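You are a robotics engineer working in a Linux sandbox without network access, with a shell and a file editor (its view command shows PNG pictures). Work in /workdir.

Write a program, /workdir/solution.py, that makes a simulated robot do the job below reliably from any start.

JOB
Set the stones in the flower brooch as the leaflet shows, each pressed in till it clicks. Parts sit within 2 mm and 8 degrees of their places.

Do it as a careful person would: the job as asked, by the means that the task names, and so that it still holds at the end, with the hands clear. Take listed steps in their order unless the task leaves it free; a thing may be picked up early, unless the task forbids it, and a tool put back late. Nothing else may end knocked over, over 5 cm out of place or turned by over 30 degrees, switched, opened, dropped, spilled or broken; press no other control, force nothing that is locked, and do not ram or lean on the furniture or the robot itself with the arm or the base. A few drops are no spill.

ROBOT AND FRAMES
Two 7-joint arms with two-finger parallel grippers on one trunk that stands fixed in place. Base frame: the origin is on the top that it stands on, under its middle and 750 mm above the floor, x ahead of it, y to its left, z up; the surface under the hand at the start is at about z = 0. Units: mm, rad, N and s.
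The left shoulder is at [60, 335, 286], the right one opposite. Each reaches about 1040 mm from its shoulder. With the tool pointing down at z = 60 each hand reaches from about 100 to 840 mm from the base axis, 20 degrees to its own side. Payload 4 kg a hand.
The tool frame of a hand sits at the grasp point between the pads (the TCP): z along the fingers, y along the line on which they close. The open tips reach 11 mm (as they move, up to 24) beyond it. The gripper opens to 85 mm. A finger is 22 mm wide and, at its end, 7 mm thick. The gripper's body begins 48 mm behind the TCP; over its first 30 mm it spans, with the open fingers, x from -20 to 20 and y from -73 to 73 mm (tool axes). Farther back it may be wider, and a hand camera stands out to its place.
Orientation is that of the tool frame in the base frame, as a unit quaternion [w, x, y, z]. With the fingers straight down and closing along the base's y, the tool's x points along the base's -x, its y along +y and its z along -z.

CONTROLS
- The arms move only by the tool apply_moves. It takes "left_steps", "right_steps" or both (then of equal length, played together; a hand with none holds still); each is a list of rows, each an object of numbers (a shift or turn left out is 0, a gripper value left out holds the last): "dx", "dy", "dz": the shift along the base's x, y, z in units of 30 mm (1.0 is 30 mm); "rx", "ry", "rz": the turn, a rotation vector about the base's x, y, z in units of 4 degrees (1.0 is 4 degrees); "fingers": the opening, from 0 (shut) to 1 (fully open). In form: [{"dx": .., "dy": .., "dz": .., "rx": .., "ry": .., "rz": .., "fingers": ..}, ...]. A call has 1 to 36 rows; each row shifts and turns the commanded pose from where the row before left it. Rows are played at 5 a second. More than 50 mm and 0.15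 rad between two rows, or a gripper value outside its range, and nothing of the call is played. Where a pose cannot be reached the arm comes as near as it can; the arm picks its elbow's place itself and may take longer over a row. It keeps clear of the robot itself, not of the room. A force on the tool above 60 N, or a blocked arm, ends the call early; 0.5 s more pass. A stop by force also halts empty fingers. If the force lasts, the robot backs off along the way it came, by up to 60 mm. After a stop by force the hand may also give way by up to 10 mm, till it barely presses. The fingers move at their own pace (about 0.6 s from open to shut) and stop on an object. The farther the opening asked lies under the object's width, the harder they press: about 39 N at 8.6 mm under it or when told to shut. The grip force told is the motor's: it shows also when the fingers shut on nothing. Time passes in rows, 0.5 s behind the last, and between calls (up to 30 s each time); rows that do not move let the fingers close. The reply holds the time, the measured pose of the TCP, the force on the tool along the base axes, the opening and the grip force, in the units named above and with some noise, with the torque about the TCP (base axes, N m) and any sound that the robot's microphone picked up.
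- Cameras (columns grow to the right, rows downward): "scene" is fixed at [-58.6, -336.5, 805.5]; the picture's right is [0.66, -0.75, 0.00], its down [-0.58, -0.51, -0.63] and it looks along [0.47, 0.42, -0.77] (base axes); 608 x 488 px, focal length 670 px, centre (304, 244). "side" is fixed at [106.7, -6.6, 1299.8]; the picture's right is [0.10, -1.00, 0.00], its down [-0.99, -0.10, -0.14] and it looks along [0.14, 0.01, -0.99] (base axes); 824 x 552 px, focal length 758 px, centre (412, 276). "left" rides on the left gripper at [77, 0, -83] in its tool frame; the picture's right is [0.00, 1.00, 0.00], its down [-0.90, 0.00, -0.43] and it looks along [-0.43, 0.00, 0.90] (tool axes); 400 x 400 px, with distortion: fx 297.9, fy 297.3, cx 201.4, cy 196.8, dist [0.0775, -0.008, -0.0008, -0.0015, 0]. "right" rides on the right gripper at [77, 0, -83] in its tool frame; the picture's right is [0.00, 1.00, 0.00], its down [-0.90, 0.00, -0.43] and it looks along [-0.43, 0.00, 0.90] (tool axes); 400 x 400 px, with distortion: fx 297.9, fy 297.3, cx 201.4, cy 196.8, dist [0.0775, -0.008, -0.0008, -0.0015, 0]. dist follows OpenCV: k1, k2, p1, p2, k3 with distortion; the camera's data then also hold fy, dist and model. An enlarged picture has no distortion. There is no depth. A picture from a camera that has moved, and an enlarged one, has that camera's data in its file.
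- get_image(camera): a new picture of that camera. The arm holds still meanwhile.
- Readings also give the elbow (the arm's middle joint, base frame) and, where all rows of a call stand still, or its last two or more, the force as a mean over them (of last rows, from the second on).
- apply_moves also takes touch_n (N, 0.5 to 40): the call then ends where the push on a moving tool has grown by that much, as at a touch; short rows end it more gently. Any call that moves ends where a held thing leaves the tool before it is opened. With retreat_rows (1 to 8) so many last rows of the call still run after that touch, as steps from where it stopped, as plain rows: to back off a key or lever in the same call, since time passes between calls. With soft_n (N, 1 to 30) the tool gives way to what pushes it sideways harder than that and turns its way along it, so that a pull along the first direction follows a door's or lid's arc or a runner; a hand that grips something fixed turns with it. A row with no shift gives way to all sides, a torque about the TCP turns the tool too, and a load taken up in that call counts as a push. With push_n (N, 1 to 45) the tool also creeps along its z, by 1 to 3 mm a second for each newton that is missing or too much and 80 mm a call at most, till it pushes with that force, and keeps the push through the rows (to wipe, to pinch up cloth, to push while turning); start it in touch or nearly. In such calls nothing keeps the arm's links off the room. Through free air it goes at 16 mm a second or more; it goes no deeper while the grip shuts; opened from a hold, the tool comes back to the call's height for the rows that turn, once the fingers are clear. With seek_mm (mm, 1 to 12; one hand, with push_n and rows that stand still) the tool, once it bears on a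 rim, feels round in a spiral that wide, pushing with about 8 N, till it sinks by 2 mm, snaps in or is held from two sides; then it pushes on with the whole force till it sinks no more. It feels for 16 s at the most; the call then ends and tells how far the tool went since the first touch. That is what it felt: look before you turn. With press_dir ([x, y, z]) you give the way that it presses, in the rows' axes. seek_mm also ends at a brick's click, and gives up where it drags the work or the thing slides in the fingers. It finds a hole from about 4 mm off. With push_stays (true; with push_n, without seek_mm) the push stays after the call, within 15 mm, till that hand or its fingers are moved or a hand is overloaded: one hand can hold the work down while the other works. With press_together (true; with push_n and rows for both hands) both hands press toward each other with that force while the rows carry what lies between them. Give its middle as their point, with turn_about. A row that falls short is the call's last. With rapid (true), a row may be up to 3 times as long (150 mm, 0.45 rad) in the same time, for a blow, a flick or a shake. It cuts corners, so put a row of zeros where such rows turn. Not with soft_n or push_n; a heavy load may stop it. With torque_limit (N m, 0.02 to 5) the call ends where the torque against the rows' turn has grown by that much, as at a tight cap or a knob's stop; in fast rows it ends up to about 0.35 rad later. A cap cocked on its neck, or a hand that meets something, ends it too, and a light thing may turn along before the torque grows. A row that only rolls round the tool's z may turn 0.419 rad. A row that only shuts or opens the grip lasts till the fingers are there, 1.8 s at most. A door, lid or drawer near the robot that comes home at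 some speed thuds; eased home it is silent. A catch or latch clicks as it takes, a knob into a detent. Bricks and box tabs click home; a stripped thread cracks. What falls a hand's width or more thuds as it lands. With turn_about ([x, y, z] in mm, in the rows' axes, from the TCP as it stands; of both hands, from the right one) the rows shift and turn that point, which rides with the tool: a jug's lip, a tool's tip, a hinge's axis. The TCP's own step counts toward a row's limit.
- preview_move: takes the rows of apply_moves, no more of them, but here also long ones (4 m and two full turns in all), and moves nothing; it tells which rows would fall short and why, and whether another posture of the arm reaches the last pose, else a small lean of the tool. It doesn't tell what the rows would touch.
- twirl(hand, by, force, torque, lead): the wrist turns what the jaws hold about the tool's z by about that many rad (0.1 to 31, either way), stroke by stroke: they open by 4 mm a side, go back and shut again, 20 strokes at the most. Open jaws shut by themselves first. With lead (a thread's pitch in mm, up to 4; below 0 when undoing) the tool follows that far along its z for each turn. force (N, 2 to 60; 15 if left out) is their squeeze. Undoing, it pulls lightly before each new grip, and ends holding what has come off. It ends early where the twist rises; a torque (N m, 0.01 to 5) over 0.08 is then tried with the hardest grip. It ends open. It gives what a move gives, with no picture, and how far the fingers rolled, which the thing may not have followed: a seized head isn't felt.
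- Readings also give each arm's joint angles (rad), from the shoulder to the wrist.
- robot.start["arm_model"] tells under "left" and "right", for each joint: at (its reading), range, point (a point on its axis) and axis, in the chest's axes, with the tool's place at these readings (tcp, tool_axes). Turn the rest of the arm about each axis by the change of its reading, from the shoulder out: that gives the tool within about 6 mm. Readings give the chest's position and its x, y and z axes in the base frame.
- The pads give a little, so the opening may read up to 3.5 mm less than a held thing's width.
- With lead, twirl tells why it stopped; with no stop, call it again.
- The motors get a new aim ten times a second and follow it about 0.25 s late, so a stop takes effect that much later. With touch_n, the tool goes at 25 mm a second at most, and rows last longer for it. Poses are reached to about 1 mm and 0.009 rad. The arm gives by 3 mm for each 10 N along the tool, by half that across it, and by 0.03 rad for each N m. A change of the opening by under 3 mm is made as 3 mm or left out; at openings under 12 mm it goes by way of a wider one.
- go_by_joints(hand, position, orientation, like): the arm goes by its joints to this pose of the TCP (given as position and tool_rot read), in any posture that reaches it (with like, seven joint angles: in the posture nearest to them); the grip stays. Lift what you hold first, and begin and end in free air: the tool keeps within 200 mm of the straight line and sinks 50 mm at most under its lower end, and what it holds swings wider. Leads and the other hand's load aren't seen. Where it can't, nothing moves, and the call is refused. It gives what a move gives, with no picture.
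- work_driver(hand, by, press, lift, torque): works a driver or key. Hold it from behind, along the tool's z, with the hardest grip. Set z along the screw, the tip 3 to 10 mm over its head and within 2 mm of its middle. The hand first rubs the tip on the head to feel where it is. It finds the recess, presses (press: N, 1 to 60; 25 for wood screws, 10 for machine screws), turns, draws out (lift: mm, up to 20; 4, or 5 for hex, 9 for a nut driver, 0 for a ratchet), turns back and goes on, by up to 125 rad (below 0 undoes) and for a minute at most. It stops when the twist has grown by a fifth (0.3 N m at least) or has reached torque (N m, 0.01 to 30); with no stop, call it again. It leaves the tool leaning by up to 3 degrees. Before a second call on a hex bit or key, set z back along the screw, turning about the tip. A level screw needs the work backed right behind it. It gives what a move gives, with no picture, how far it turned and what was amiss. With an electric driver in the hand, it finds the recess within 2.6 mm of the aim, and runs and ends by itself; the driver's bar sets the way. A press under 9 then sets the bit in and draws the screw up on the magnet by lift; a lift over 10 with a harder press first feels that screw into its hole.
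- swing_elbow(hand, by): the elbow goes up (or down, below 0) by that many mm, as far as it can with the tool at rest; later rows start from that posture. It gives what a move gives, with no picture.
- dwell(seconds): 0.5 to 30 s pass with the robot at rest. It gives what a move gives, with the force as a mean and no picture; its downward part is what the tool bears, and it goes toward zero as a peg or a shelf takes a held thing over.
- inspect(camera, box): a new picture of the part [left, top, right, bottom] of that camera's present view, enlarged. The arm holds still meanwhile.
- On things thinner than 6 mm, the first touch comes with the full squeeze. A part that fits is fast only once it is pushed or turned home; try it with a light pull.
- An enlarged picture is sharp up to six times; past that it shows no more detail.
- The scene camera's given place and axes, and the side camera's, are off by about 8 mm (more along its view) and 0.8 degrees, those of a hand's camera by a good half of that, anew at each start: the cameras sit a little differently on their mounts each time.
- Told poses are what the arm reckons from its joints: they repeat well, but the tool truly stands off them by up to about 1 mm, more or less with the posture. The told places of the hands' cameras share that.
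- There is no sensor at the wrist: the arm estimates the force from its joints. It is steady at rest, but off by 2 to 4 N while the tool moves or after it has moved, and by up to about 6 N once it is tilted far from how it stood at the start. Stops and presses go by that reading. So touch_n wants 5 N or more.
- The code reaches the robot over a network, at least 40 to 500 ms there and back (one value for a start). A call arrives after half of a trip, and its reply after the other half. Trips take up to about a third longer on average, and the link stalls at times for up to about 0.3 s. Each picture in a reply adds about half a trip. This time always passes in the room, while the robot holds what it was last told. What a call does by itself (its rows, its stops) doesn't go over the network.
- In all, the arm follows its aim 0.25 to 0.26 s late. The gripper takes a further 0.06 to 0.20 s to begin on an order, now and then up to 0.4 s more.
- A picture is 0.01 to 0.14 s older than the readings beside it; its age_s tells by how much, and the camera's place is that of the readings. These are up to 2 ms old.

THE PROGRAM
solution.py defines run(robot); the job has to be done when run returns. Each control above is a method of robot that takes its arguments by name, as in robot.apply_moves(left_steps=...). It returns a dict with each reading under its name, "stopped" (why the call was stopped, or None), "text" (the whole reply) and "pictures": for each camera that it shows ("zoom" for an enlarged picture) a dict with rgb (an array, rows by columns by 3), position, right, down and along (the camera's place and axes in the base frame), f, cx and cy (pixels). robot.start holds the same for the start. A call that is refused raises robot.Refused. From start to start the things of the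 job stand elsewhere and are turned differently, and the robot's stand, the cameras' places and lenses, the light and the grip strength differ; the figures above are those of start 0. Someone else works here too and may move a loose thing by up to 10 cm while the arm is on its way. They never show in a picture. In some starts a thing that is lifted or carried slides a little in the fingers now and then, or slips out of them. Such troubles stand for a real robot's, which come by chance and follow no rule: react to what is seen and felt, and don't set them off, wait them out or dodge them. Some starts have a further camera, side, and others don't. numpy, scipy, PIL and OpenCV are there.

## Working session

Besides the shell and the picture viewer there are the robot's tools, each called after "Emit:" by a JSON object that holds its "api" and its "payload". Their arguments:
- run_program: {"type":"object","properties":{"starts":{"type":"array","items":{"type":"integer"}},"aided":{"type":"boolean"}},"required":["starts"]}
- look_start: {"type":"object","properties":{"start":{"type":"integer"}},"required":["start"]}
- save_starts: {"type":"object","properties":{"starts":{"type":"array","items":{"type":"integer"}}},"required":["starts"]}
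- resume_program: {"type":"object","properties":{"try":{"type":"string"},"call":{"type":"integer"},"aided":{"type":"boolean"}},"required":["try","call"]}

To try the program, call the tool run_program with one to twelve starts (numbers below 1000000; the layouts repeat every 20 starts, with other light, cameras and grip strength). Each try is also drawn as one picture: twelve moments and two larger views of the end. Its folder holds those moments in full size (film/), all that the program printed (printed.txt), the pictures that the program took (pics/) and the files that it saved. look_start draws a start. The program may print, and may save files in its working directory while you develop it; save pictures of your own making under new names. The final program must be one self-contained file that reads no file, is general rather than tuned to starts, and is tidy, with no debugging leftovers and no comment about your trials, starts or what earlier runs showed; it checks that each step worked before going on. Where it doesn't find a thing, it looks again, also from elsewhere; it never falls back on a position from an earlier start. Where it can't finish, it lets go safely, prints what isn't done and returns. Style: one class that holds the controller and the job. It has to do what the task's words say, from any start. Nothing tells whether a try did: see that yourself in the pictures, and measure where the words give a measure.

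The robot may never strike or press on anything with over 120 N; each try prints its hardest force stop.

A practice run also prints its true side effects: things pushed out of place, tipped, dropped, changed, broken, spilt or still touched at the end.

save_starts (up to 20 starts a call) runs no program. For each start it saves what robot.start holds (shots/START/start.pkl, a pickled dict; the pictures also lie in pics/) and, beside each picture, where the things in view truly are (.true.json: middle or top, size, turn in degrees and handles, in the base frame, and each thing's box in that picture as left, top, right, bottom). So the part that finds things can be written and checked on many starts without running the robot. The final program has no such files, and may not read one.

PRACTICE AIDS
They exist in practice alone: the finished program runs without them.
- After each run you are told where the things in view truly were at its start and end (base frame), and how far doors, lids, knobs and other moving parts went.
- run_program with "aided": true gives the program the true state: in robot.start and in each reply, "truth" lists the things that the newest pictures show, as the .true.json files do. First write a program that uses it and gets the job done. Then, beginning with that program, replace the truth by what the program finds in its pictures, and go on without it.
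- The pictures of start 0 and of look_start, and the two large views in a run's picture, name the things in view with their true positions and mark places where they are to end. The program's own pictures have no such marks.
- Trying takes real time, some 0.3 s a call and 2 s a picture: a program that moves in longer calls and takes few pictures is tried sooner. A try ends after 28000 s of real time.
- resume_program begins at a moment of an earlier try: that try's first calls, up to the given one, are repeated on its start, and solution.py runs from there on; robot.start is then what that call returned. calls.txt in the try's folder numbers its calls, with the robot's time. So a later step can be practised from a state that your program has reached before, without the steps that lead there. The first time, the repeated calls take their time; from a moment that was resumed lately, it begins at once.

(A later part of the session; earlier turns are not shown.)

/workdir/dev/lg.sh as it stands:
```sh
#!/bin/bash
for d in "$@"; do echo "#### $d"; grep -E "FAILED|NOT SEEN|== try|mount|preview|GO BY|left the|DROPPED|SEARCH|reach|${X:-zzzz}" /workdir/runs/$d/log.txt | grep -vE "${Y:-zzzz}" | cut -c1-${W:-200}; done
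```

```bash
cd /workdir/dev; ls; ls ../runs | tail -20; ./lg.sh 018_start15 018_start7 018_start101 2>&1 | head -120
```

```text
ba.pkl
ba.py
ba2.py
cams.pkl
core.py
core_v11.py
core_v15.py
ed.py
f_c0.png
f_c1.png
f_c2.png
f_l0.png
f_l1.png
f_l2.png
f_l3.png
f_p0.png
f_p1.png
f_p2.png
f_p3.png
fk.py
g0.png
g1.png
g4.png
g6.png
geo.py
harness.py
lg.sh
lib.py
m_scene0.png
m_scene1.png
main_collect.py
main_post.py
mast.py
mk.sh
mont.py
off.py
p1.txt
p2.txt
pose2.pkl
prof.py
prof2.py
show.py
showcal.py
t_cal.py
t_cal2.py
t_cal3.py
t_cal4.py
t_clear.py
t_design.py
t_epi.py
t_grain.py
t_joints.py
t_look.py
t_one.py
t_plan.py
t_pose.py
t_pose2.py
t_search.py
t_search2.py
t_spot.py
t_track.py
t_vp.py
truth.py
v.png
v2.png
014_start5
014_start7
015_start11
015_start12
015_start15
015_start16
015_start17
015_start3
015_start6
015_start8
016_start6
017_start6
018_start101
018_start104
018_start106
018_start109
018_start110
018_start118
018_start15
018_start7
#### 018_start15
[3] GO BY JOINTS left
[6] GO BY JOINTS right
[29] mount right 7 0.21 [ 0.36 -0.26 -0.06] [ 1.3 -1.9  2.8] [290.16 -50.61  -0.04] -0.02
[59] mount left 7 0.19 [-0.04  0.07 -0.2 ] [ 1.7 -2.9 -2.9] [291.37 -49.56   0.07] 0.15
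[77]   pick FAILED 27.8 0.2
[77] == try 0 pink False  t=109
[100]    cup [-0.8  0.3 -0.2] pink mid [329.3 -35.9  38.5] tilt 0 yaw 119 low 32.2 merit 33/0.27 | truth [[329.0, -35.0, 39.0], -91.0, 0] NOT SEEN IN SETTING
[100] == try 0 pink False  t=141
[113] == try 0 pink True filled t=162
[144] == try 1 pink True filled t=213
[175] == try 2 pink True filled t=260
[206] == try 3 purple True filled t=308
[237] == try 4 purple True filled t=358
[257] == try 5 purple True  t=399
[258]     preview: left hand would fall short: row 2, 3, 4, 5, 6, 7, 8 (row 2: the arm would meet the other arm; short by 18.0 mm and 0.227 rad; another posture of the a
[276] == try 5 purple True  t=432
[307] == try 5 purple True filled t=481
[336] == try 6 amber True filled t=524
[369] == try 7 green True filled t=588
#### 018_start7
[2] GO BY JOINTS left
[5] GO BY JOINTS right
[28] mount right 7 0.56 [-0.45 -0.03  0.23] [-1.2  0.1 -8.5] [240.02 -48.89  -0.01] 0.0
[58] mount left 7 0.17 [-0.15 -0.23  0.05] [ 7.8 -2.7  2.3] [238.83 -50.23   0.08] 0.03
[96] == try 0 pink True filled t=166
[127] == try 1 pink True filled t=221
[158] == try 2 pink True filled t=272
[169]   pick FAILED 28.3 0.1
[169] == try 3 purple False  t=287
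[201] == try 3 purple True filled t=337
[230] == try 4 purple True filled t=383
[234] EXAMINE FAILED purple [349. -39.  18.] 0.25
[234] == try 5 purple False  t=387
[270] == try 5 purple True filled t=448
[301] == try 6 amber True filled t=499
[330] == try 7 green True filled t=562
#### 018_start101
[3] GO BY JOINTS left
[6] GO BY JOINTS right
[29] mount right 7 0.14 [-0.22  0.19 -0.28] [-7.7  2.7 -2.9] [291.11  49.94   0.61] -0.02
[59] mount left 7 0.27 [ 0.16 -0.09  0.2 ] [-1.3  4.   1.5] [289.63  50.43   0.01] -0.05
[82]      apply_moves ['stopped in row 3 (left hand): the held thing left the tool; the commanded pose is now the measured one']
[82] MOVE FAILED left [329.7  64.3  58.   29.9   0. ] at [329.4  64.5  58.   30.   -0.1] [0.358, 0.593, -0.588, 2.032, 0.529, 0.67, 1.325]
[82]   INSERT FAILED 12.8
[84] == try 0 pink False  t=120
[97] == try 0 pink True filled t=140
[126] == try 1 pink True filled t=186
[157] == try 2 pink True filled t=235
[188] == try 3 purple True filled t=285
[219] == try 4 purple True filled t=332
[239] == try 5 purple True  t=374
[257] == try 5 purple True  t=411
[286] == try 5 purple True filled t=455
[317] == try 6 amber True filled t=505
[348] == try 7 green True filled t=566
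```

```bash
cd /workdir/dev; sed -n 1,420p core.py
```

```text
"""Sets the stones of the flower brooch in the order and places that the leaflet shows.

Lengths are in mm and angles in degrees. A hand's pose is [x, y, z, yaw, pitch] of the point
between its fingertips; the pitch leans the wrist toward the yaw's direction, away from the camera.
"""
import itertools
from types import SimpleNamespace

import cv2
import numpy as np
from scipy.optimize import least_squares
from scipy.spatial.transform import Rotation

UP = np.array([0.0, 0.0, 1.0])

# The robot.
SIDE = {"left": 1, "right": -1}
SHOULDER = np.array([60.0, 335.0, 286.0])
UPPER_ARM, FOREARM, WRIST_TO_TIPS, TCP_TO_TIPS = 421.0, 314.0, 333.5, 24.0
CAMERA = np.array([77.0, 0.0, -107.0])
CAMERA_AXES = Rotation.from_euler("YZ", [-25.6, 90], degrees=True).as_matrix()
PARK, PARK_JOINTS = np.array([470.0, 380.0, 390.0, 40.0, 0.0]), [-0.1, 0.25, 0.0, 1.25, 0.0, 1.65, 2.55]
BYWAY = np.array([360.0, 300.0])
FULL_OPENING, STAND_OFF = 85.0, 38.0

# The work board, in the axes of the block on it; the leaflet leans back behind its far edge.
BOARD_MIDDLE, BOARD_HALF, BOARD_TOP = np.array([10.5, 0.0]), np.array([130.0, 250.0]), 12.0
BLOCK_HALF, BLOCK_TOP, BLOCK_EDGE = np.array([72.8, 57.85]), 28.0, 27.0
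NEST, PIN_HEIGHT = np.array([15.0, 0.0, BLOCK_TOP]), 5.0
PINS = [(39.0, 0.0, 5.2), (19.5, 33.8, 5.2), (19.5, -33.8, 5.2), (-19.5, 33.8, 5.2), (-19.5, -33.8, 5.2),
        (-70.5, -5.0, 2.0), (-65.5, 5.5, 2.0)]
LEAFLET_FOOT, LEAFLET_LEAN, LEAFLET_TOP = 160.0, np.radians(25.0), 280.0

# The stones: half length and half width, hues, and heights above the flat back.
STONE_HALF = {"pink": (9.0, 9.0), "purple": (9.0, 9.0), "amber": (11.0, 11.0), "green": (14.0, 7.8)}
STONE_HUE = {"pink": (305, 358), "purple": (248, 300), "amber": (28, 68), "green": (105, 172)}
STONE_HEIGHT, GIRDLE_MIDDLE = 12.5, 4.8

# The settings in the leaflet's order: stone, place from the flower's middle (the stem points
# along -x) and height of the rim. A stone's back rests CATCH_DEPTH below the rim until it clicks.
PETAL_RING, STEM_LENGTH = 28.75, 72.5
SETTINGS = (
    [("pink", PETAL_RING * np.array([np.cos(a), np.sin(a)]), 7.3) for a in np.radians([30, 150, 270])]
    + [("purple", PETAL_RING * np.array([np.cos(a), np.sin(a)]), 7.3) for a in np.radians([90, 210, 330])]
    + [("amber", np.zeros(2), 10.3), ("green", np.array([-57.75, -20.8]), 7.3)]
)
CATCH_DEPTH, SEAT_DEPTH = 2.7, 4.0
MOST_TRIES = 20

# How much of a stone's facet pattern the pictures must bear out; the leans of the hand with which
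# a stone is turned over; and how much work is left after it is laid down with a given tilt.
LEAST_MERIT, LEAST_CROWN = 17.0, 0.28
PITCHES = np.array([-45.0, -38, -30, -20, -10, 0, 10, 20, 30, 38, 45, 52])
LANDING_COST = ([0, 20, 45, 60, 75, 85, 95, 105, 120, 170, 180], [0, 0.8, 4, 9, 7, 6, 7.5, 10, 14, 13, 12])


class BroochSetter:
    """The controller of both arms and the job."""

    def __init__(self, robot):
        self.robot = robot
        self.reply = robot.start
        self.snaps = 0
        self.pose, self.aim = {}, {}
        for hand in SIDE:
            tips, rot = self.measured(hand)
            self.aim[hand] = (tips, rot)
            self.pose[hand] = np.r_[tips, np.degrees(np.arctan2(-rot[0, 1], rot[1, 1])), 0.0]
        self.opening = dict.fromkeys(SIDE, FULL_OPENING)
        self.mount = {hand: np.zeros(6) for hand in SIDE}
        self.gains = {hand: np.ones(3, np.float32) for hand in SIDE}
        self.hand = None
        self.blocks = {}
        self.block = None
        self.frame = None
        self.leaflet = SimpleNamespace(way=np.array([1.0, 0.0, 0.0]), foot=LEAFLET_FOOT)
        self.loose = []
        self.failed_grasps = []
        self.carried = None
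        self.dice = np.random.default_rng(0)
        self.cups = [SimpleNamespace(kind=kind, place=place, rim=rim, filled=False, tries=0, presses=0)
                     for kind, place, rim in SETTINGS]

    # ---------------------------------------------------------------- geometry

    @staticmethod
    def unit(vectors):
        return vectors / np.maximum(np.linalg.norm(vectors, axis=-1, keepdims=True), 1e-9)

    @staticmethod
    def turn(yaw):
        return Rotation.from_euler("z", yaw, degrees=True).as_matrix()

    @staticmethod
    def heading(vector):
        return np.degrees(np.arctan2(vector[..., 1], vector[..., 0]))

    @staticmethod
    def wrap(angle, period=360.0):
        return (angle + period / 2) % period - period / 2

    @staticmethod
    def tilt(rot):
        return float(np.degrees(np.arccos(np.clip(rot[2, 2], -1, 1))))

    @staticmethod
    def tool_axes(poses):
        return Rotation.from_euler("ZY", np.asarray(poses)[..., 3:] + [0, 180], degrees=True).as_matrix()

    @staticmethod
    def body(rot, origin, kind=None):
        return SimpleNamespace(rot=np.array(rot, float), origin=np.array(origin, float), kind=kind)

    @staticmethod
    def to_world(body, points):
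        return np.asarray(points) @ body.rot.T + body.origin

    @staticmethod
    def to_body(body, points):
        return (np.asarray(points) - body.origin) @ body.rot

    @staticmethod
    def stone_rings(kind):
        """The corners of a stone, as five rings of twelve from its back up to its table."""
        half = np.array(STONE_HALF[kind])
        angles = np.radians(np.arange(12) * 30.0)
        circle = np.c_[np.cos(angles), np.sin(angles)]
        profile = ((half - 1.2, 0.0), (half, 1.2), (half, 8.45), (0.84 * half, 10.8), (0.52 * half, STONE_HEIGHT))
        return np.array([np.c_[circle * size, np.full(12, z)] for size, z in profile])

    def stone_middle(self, stone):
        return self.to_world(stone, UP * STONE_HEIGHT / 2)

    def cup_point(self, cup, above_rim=0.0):
        return self.to_world(self.frame, np.r_[cup.place, cup.rim + above_rim])

    def support_height(self, point):
        """The top of the block, the board or the table under a point."""
        local = self.to_body(self.block, point)[:2]
        if (np.abs(local) < BLOCK_HALF).all():
            return BLOCK_TOP
        return BOARD_TOP if (np.abs(local - BOARD_MIDDLE) < BOARD_HALF).all() else 0.0

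    # ---------------------------------------------------------------- clearance and reach

    def distance(self, points):
        """How far points are from the fixture, the leaflet, the robot's stand and the stones."""
        def prism(across, z, top):
            above = z - top
            return np.hypot(np.maximum(across, 0), np.maximum(above, 0)) + np.minimum(np.maximum(across, above), 0)

        def rectangle(offsets, half):
            out = np.abs(offsets) - half
            return np.linalg.norm(np.maximum(out, 0), axis=-1) + np.minimum(out.max(-1), 0)

        shape, points = points.shape[:-1], points.reshape(-1, 3)
        x, y, z = points.T
        local = self.to_body(self.block, points)
        gap = np.min([
            z,
            prism(rectangle(local[:, :2] - BOARD_MIDDLE, BOARD_HALF), z, BOARD_TOP),
            prism(rectangle(local[:, :2], BLOCK_HALF), z, BLOCK_TOP),
            prism((self.leaflet.foot - local @ self.leaflet.way) * np.cos(LEAFLET_LEAN) + z * np.sin(LEAFLET_LEAN), z, LEAFLET_TOP),
            prism(np.hypot(x, y) - 52, z, 85),
            prism(rectangle(points[:, :2] - [-12, 0], [92, 30]), np.abs(z - 92), 13),
            np.hypot(x + (z - 100) * 0.25, y) - 22,
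            prism(np.hypot(x - SHOULDER[0], np.abs(y) - SHOULDER[1]) - 60, z, 340),
        ], axis=0)
        low = np.flatnonzero(z < 75)
        near, gaps = self.to_body(self.frame, points[low]), [gap[low]]
        gaps.append(prism(rectangle(near[:, :2] + [STEM_LENGTH / 2, 0], [STEM_LENGTH / 2, 2]), near[:, 2], PIN_HEIGHT))
        nested = local[low] - NEST
        gaps += [prism(np.linalg.norm(nested[:, :2] - pin[:2], axis=1) - pin[2], nested[:, 2], PIN_HEIGHT) for pin in PINS]
        for cup in self.cups:
            half = np.array(STONE_HALF[cup.kind][::-1])
            offsets = near[:, :2] - cup.place
            radius = np.linalg.norm(offsets, axis=1)
            across = radius - radius / np.maximum(np.linalg.norm(offsets / half, axis=1), 1e-6)
            gaps.append(prism(across - 3.0, near[:, 2], cup.rim))
            if cup.filled:
                above_back = near[:, 2] - cup.rim + SEAT_DEPTH
                gaps.append(prism(across + 0.5 * np.clip(above_back - 8.45, 0, 4), above_back, STONE_HEIGHT))
        for stone in self.loose:
            gaps.append(np.linalg.norm(points[low] - stone.middle, axis=1) - STONE_HALF[stone.kind][0] - 2.5)
        gap[low] = np.min(gaps, axis=0)
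        return gap.reshape(shape)

    @staticmethod
    def hand_hull(opening):
        """Points on the outside of a hand, from its fingertips, and the margin that each needs."""
        half = opening / 2
        pads = [(x, half + y, 0) for x in (-11, -5.5, 0, 5.5, 11) for y in (0, 3.3, 6.6)]
        pads += [(x, half + y, back) for x in (-11, 11) for y in (0, 6.6) for back in (5, 11, 20, 30)]
        pads += [(x, half + 12, back) for x in (-8, 0, 8) for back in (6, 14, 28)]
        rest = [(x, half + y, back) for x in (-14, 14) for y, back in ((0, 40), (24, 42), (32, 52))]
        rest += [(x, y, back) for x in (-20, 20) for y in (0, 25, 45, 60 + opening / 6) for back in (72, 87, 102)]
        rest += [(x, y, back) for x, y, backs in (
            (62, 15, (108, 135)), (80, 15, (100,)), (97, 15, (127,)), (-54, 16, (101, 122, 144)), (-36, 16, (101,)),
            (78, 47, (146, 196)), (78, 0, (146, 196))) for back in backs]
        rest += [(radius * np.cos(a), radius * np.sin(a), back) for a in np.radians(np.arange(0, 181, 36))
                 for radius, back in ((39, 112), (40, 150), (47, 200), (47, 260), (47, 330))]
        points = np.array(pads + rest, float) * [1, 1, -1]
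        margins = np.r_[np.zeros(len(pads)), np.full(len(rest), 6.0)]
        return np.vstack([points, points * [1, -1, 1]]), np.tile(margins, 2)

    def clearance(self, poses, opening, load=None):
        """The least gap of the hand, and of the points that it carries, at each pose."""
        poses = np.atleast_2d(poses)
        if not len(poses):
            return np.zeros(0)
        points, margins = self.hand_hull(opening)
        if load is not None:
            points, margins = np.vstack([points, load]), np.r_[margins, np.zeros(len(load))]
        world = points @ self.tool_axes(poses).transpose(0, 2, 1) + poses[:, None, :3]
        return (self.distance(world) - margins).min(axis=1)

    def posture(self, hand, poses):
        """The poses with the yaw that the last joint allows, and the strain of each (1 at a limit)."""
        poses = np.array(np.atleast_2d(poses), float)
        rot = self.tool_axes(poses)
        span = poses[:, :3] - WRIST_TO_TIPS * rot[:, :, 2] - SHOULDER * [1, SIDE[hand], 1]
        length = np.linalg.norm(span, axis=1, keepdims=True)
        along = span / length
        ahead = (UPPER_ARM ** 2 - FOREARM ** 2 + length ** 2) / (2 * length)
        upward = self.unit(UP - along * along[:, 2:])
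        forearm = self.unit(span - along * ahead - upward * np.sqrt(np.maximum(UPPER_ARM ** 2 - ahead ** 2, 0)))
        in_tool = np.einsum("ni,nij->nj", -forearm, rot)
        roll = SIDE[hand] * self.heading(in_tool) % 360
        bend = np.degrees(np.arccos(np.clip(-in_tool[:, 2], -1, 1)))
        inward = np.degrees(np.arcsin((np.cross(forearm, np.cross(along, upward)) * rot[:, :, 2]).sum(axis=1).clip(-1, 1)))
        middle = self.heading(span) + SIDE[hand] * roll
        poses[:, 3] = middle + self.wrap(poses[:, 3] - middle)
        slack = np.min([(length[:, 0] - 255) / 60, (700 - length[:, 0]) / 60, (170 - np.abs(roll - 180)) / 30,
                        (bend - 3) / 15, (114 - bend) / 12, np.maximum(inward / 15, 0.03),
                        (np.linalg.norm(span - UP * UPPER_ARM, axis=1) - FOREARM - 15) / 50], axis=0)
        return poses, np.maximum(1 - slack, 0)

    def backed_off(self, pose, way):
        """The pose drawn back along the fingers."""
        return pose - way * np.r_[self.tool_axes(pose)[:, 2], 0, 0]

    def raised(self, pose, height, opening):
        """The pose with the tips at least that high: lifted straight up, or drawn back if that is freer."""
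        def room(end):
            gaps = self.clearance(self.between(pose, end, 8, 8), opening)
            return 10 * min(gaps.min(), 0) + min(gaps[-1], 15)

        rise = max(height - pose[2], 0)
        ends = [self.backed_off(pose, rise / np.cos(np.radians(pose[4]))), pose + [0, 0, rise, 0, 0]]
        return max(ends, key=room) if self.block and abs(pose[4]) > 1 else ends[1]

    @staticmethod
    def between(start, goal, step, turn):
        change = goal - start
        angle = np.hypot(*change[3:])
        length = np.linalg.norm(change[:3]) + np.radians(angle) * TCP_TO_TIPS
        count = int(np.ceil(max(length / step, angle / turn, 1e-6)))
        return start + np.outer(np.arange(1, count + 1) / count, change)

    def route(self, hand, start, goal, opening, load=None):
        """Waypoints from one pose to another, as low as is free and easy on the arm, or None."""
        options, least = [], max(self.posture(hand, [start, goal])[1].max(), 0.7)
        for height in (38, 58, 85, 130, 200) if load is not None else (58, 85, 130, 200):
            out, back = self.raised(start, height, opening), self.raised(goal, height, opening)
            ends = np.vstack([self.between(start, out, 8, 8), self.between(goal, back, 8, 8)])
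            if self.clearance(ends, opening).min() < min(self.clearance([start, goal], opening).min(), 1.0) - 0.5:
                break
            hub = np.r_[self.block.origin[:2], max(height, 70), (out[3] + back[3]) / 2, 0.0]
            for middle in ([], [hub], [np.r_[BYWAY * [1, SIDE[hand]], hub[2:]]]):
                stops = [out] + middle + [back]
                line = np.vstack([out] + [self.between(a, b, 12, 6) for a, b in zip(stops, stops[1:])])
                if self.clearance(line, opening, load).min() > 5:
                    options.append((self.posture(hand, line)[1].max(), stops + [goal]))
                    if options[-1][0] < least + 0.1:
                        return options[-1][1]
        return min(options, key=lambda option: option[0])[1] if options else None

    # ---------------------------------------------------------------- motion

    def measured(self, hand):
        w, x, y, z = self.reply[hand + "_tool_rot"]
        rot = Rotation.from_quat([x, y, z, w]).as_matrix()
        return np.array(self.reply[hand + "_position"]) + TCP_TO_TIPS * rot[:, 2], rot

    def rows(self, hand, waypoints, step, turn, rest=0):
        """The rows that lead from the commanded pose through the waypoints."""
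        (tips, rot), pose, rows = self.aim[hand], self.pose[hand], []
        for goal in waypoints:
            for target in self.between(pose, goal, step, turn):
                new = self.tool_axes(target)
                shift = (target[:3] - tips - TCP_TO_TIPS * (new[:, 2] - rot[:, 2])) / 30
                spin = Rotation.from_matrix(new @ rot.T).as_rotvec(degrees=True) / 4
                if np.abs(np.r_[shift, spin]).max() > 1e-3:
                    rows.append(dict(zip(("dx", "dy", "dz", "rx", "ry", "rz"), np.r_[shift, spin].tolist())))
                    tips, rot = target[:3], new
            if rows and rows[-1]:
                rows += [{}] * rest
            pose = goal
        return rows

    def play(self, hand, rows, **options):
        """Plays rows and counts the clicks that are heard. False if they were stopped."""
        for first in range(0, len(rows), 36):
            self.reply = self.robot.apply_moves(**{hand + "_steps": rows[first:first + 36]}, **options)
            heard = [line for line in self.reply["text"].splitlines() if line.startswith("heard")]
            self.snaps += any("snap" in line or "click" in line for line in heard)
            if self.reply["stopped"]:
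                return False
        return True

    def take_up_pose(self, hand):
        """Makes the measured pose the one that further moves start from."""
        tips, rot = self.aim[hand] = self.measured(hand)
        yaw = self.pose[hand][3] + self.wrap(self.heading(rot[:, 1]) - 90 - self.pose[hand][3])
        self.pose[hand] = np.r_[tips, yaw, np.degrees(np.arctan2(rot[2, 0], -rot[2, 2]))]

    def move(self, hand, waypoints, step=42.0, **options):
        """Follows waypoints. True if the hand got to the last one."""
        start, goal = self.pose[hand], np.array(waypoints[-1], float)
        done = self.play(hand, self.rows(hand, waypoints, step, 7.5, rest=0 if options else 1), **options)
        (tips, rot), aimed = self.measured(hand), self.tool_axes(goal)
        if done and np.linalg.norm(tips - goal[:3]) < 3 and np.linalg.norm(rot - aimed) < 0.05:
            self.pose[hand], self.aim[hand] = goal, ((goal[:3] + tips) / 2, aimed)
            return True
        line = np.vstack([self.between(a, b, 20, 10) for a, b in zip([start] + waypoints, waypoints)])
        miss = np.linalg.norm(line[:, :3] - tips, axis=1) + 50 * np.linalg.norm(self.tool_axes(line) - rot, axis=(1, 2))
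        self.pose[hand] = line[miss.argmin()]
        self.take_up_pose(hand)
        return False

    def feel(self, hand, goal, force, step):
        """Moves toward a pose until it meets that force. Gives the way that was left."""
        if self.move(hand, [goal], step, touch_n=force):
            return 0.0
        return float(np.linalg.norm(self.pose[hand][:3] - goal[:3]))

    def can_follow(self, hand, waypoints):
        """Asks the robot whether the arm gets through the waypoints from where it stands."""
        for step, turn in ((45, 15), (90, 30), (200, 60)):
            rows = self.rows(hand, waypoints, step, turn)
            if len(rows) <= 36:
                break
        try:
            return not rows or "every row is in reach" in self.robot.preview_move(**{hand + "_steps": rows})["text"]
        except self.robot.Refused:
            return False

    def plan_path(self, hand, goals, opening, load=None):
        """Waypoints through the goals that are free and in reach, or None."""
        path = [self.pose[hand]]
        for goal in goals:
            leg = self.route(hand, path[-1], goal, opening, load)
            if leg is None:
                return None
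            path += leg
        return path[1:] if self.can_follow(hand, path[1:]) else None

    def travel(self, hand, goal, load=None):
        """Goes to a pose by a free route. True on arrival."""
        path = self.route(hand, self.pose[hand], goal, self.opening[hand], load)
        return path is not None and self.move(hand, path, 42.0 if load is None else 28.0)

    def set_fingers(self, hand, opening):
        if abs(opening - self.opening[hand]) > 0.5:
            self.opening[hand] = opening
            self.play(hand, [{"fingers": float(np.clip(opening / FULL_OPENING, 0, 1))}, {}])
        return self.reply[hand + "_grip_width"]

    def is_wound_up(self, hand):
        """Whether an arm has left the posture with the elbow on top, for which its reach is reckoned."""
        joints = self.reply[hand + "_joint angles"]
        return joints[1] < -0.1 or abs(joints[0]) > 2.5 or abs(joints[2]) > 1.7 or abs(joints[4]) > 2.2

    def park(self, hand):
        """Takes a hand high up on its own side, where the arm is unwound by its joints if need be."""
        goal = PARK * [1, SIDE[hand], 1, SIDE[hand], 1]
        if np.abs(self.pose[hand] - goal).max() > 1:
            path = self.block and self.plan_path(hand, [goal], self.opening[hand])
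            if not (path and self.move(hand, path)):
                clear = self.raised(self.pose[hand], 110, self.opening[hand])
                self.move(hand, [clear, np.r_[clear[:2], max(clear[2], LEAFLET_TOP + 50), clear[3], 0.0]])
                if self.pose[hand][2] > LEAFLET_TOP:
                    self.move(hand, [np.r_[goal[:3], clear[3], 0.0]])
        if (self.is_wound_up(hand) or np.abs(self.pose[hand] - goal).max() > 1) and self.pose[hand][2] > 105:
            rot = self.tool_axes(goal)
            try:
                self.reply = self.robot.go_by_joints(
                    hand=hand, position=(goal[:3] - TCP_TO_TIPS * rot[:, 2]).tolist(),
                    orientation=np.roll(Rotation.from_matrix(rot).as_quat(), 1).tolist(), like=PARK_JOINTS)
            except self.robot.Refused:
                return
            self.pose[hand] = goal
            self.take_up_pose(hand)
            if np.abs(self.pose[hand] - goal).max() < 5:
                self.pose[hand] = goal

    def use(self, hand):
        """Parks the other hand, and takes over this one's measure of the fixture."""
        self.park("left" if hand == "right" else "right")
        if hand != self.hand and hand in self.blocks:
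            block, place = self.blocks[hand], self.to_body(self.block, self.frame.origin)
            self.frame, self.block = self.body(block.rot @ self.block.rot.T @ self.frame.rot, self.to_world(block, place)), block
        self.hand = hand
        if self.is_wound_up(hand):
            self.park(hand)

    # ---------------------------------------------------------------- pictures

    def mounted(self, view, mount):
        """The view with the camera's place corrected for how it sits on the hand."""
        view.axes = view.told_axes @ Rotation.from_rotvec(mount[:3]).as_matrix()
        view.eye = view.told_eye + view.told_axes @ mount[3:]
        return view

    def look(self, hand, point=None, radius=0.0):
        """A picture from a hand: all that it sees, or enlarged around a point."""
        lens = self.robot.start["pictures"][hand]
        size = lens["rgb"].shape[0]
        box = [0, 0, size, size]
        if point is not None:
```

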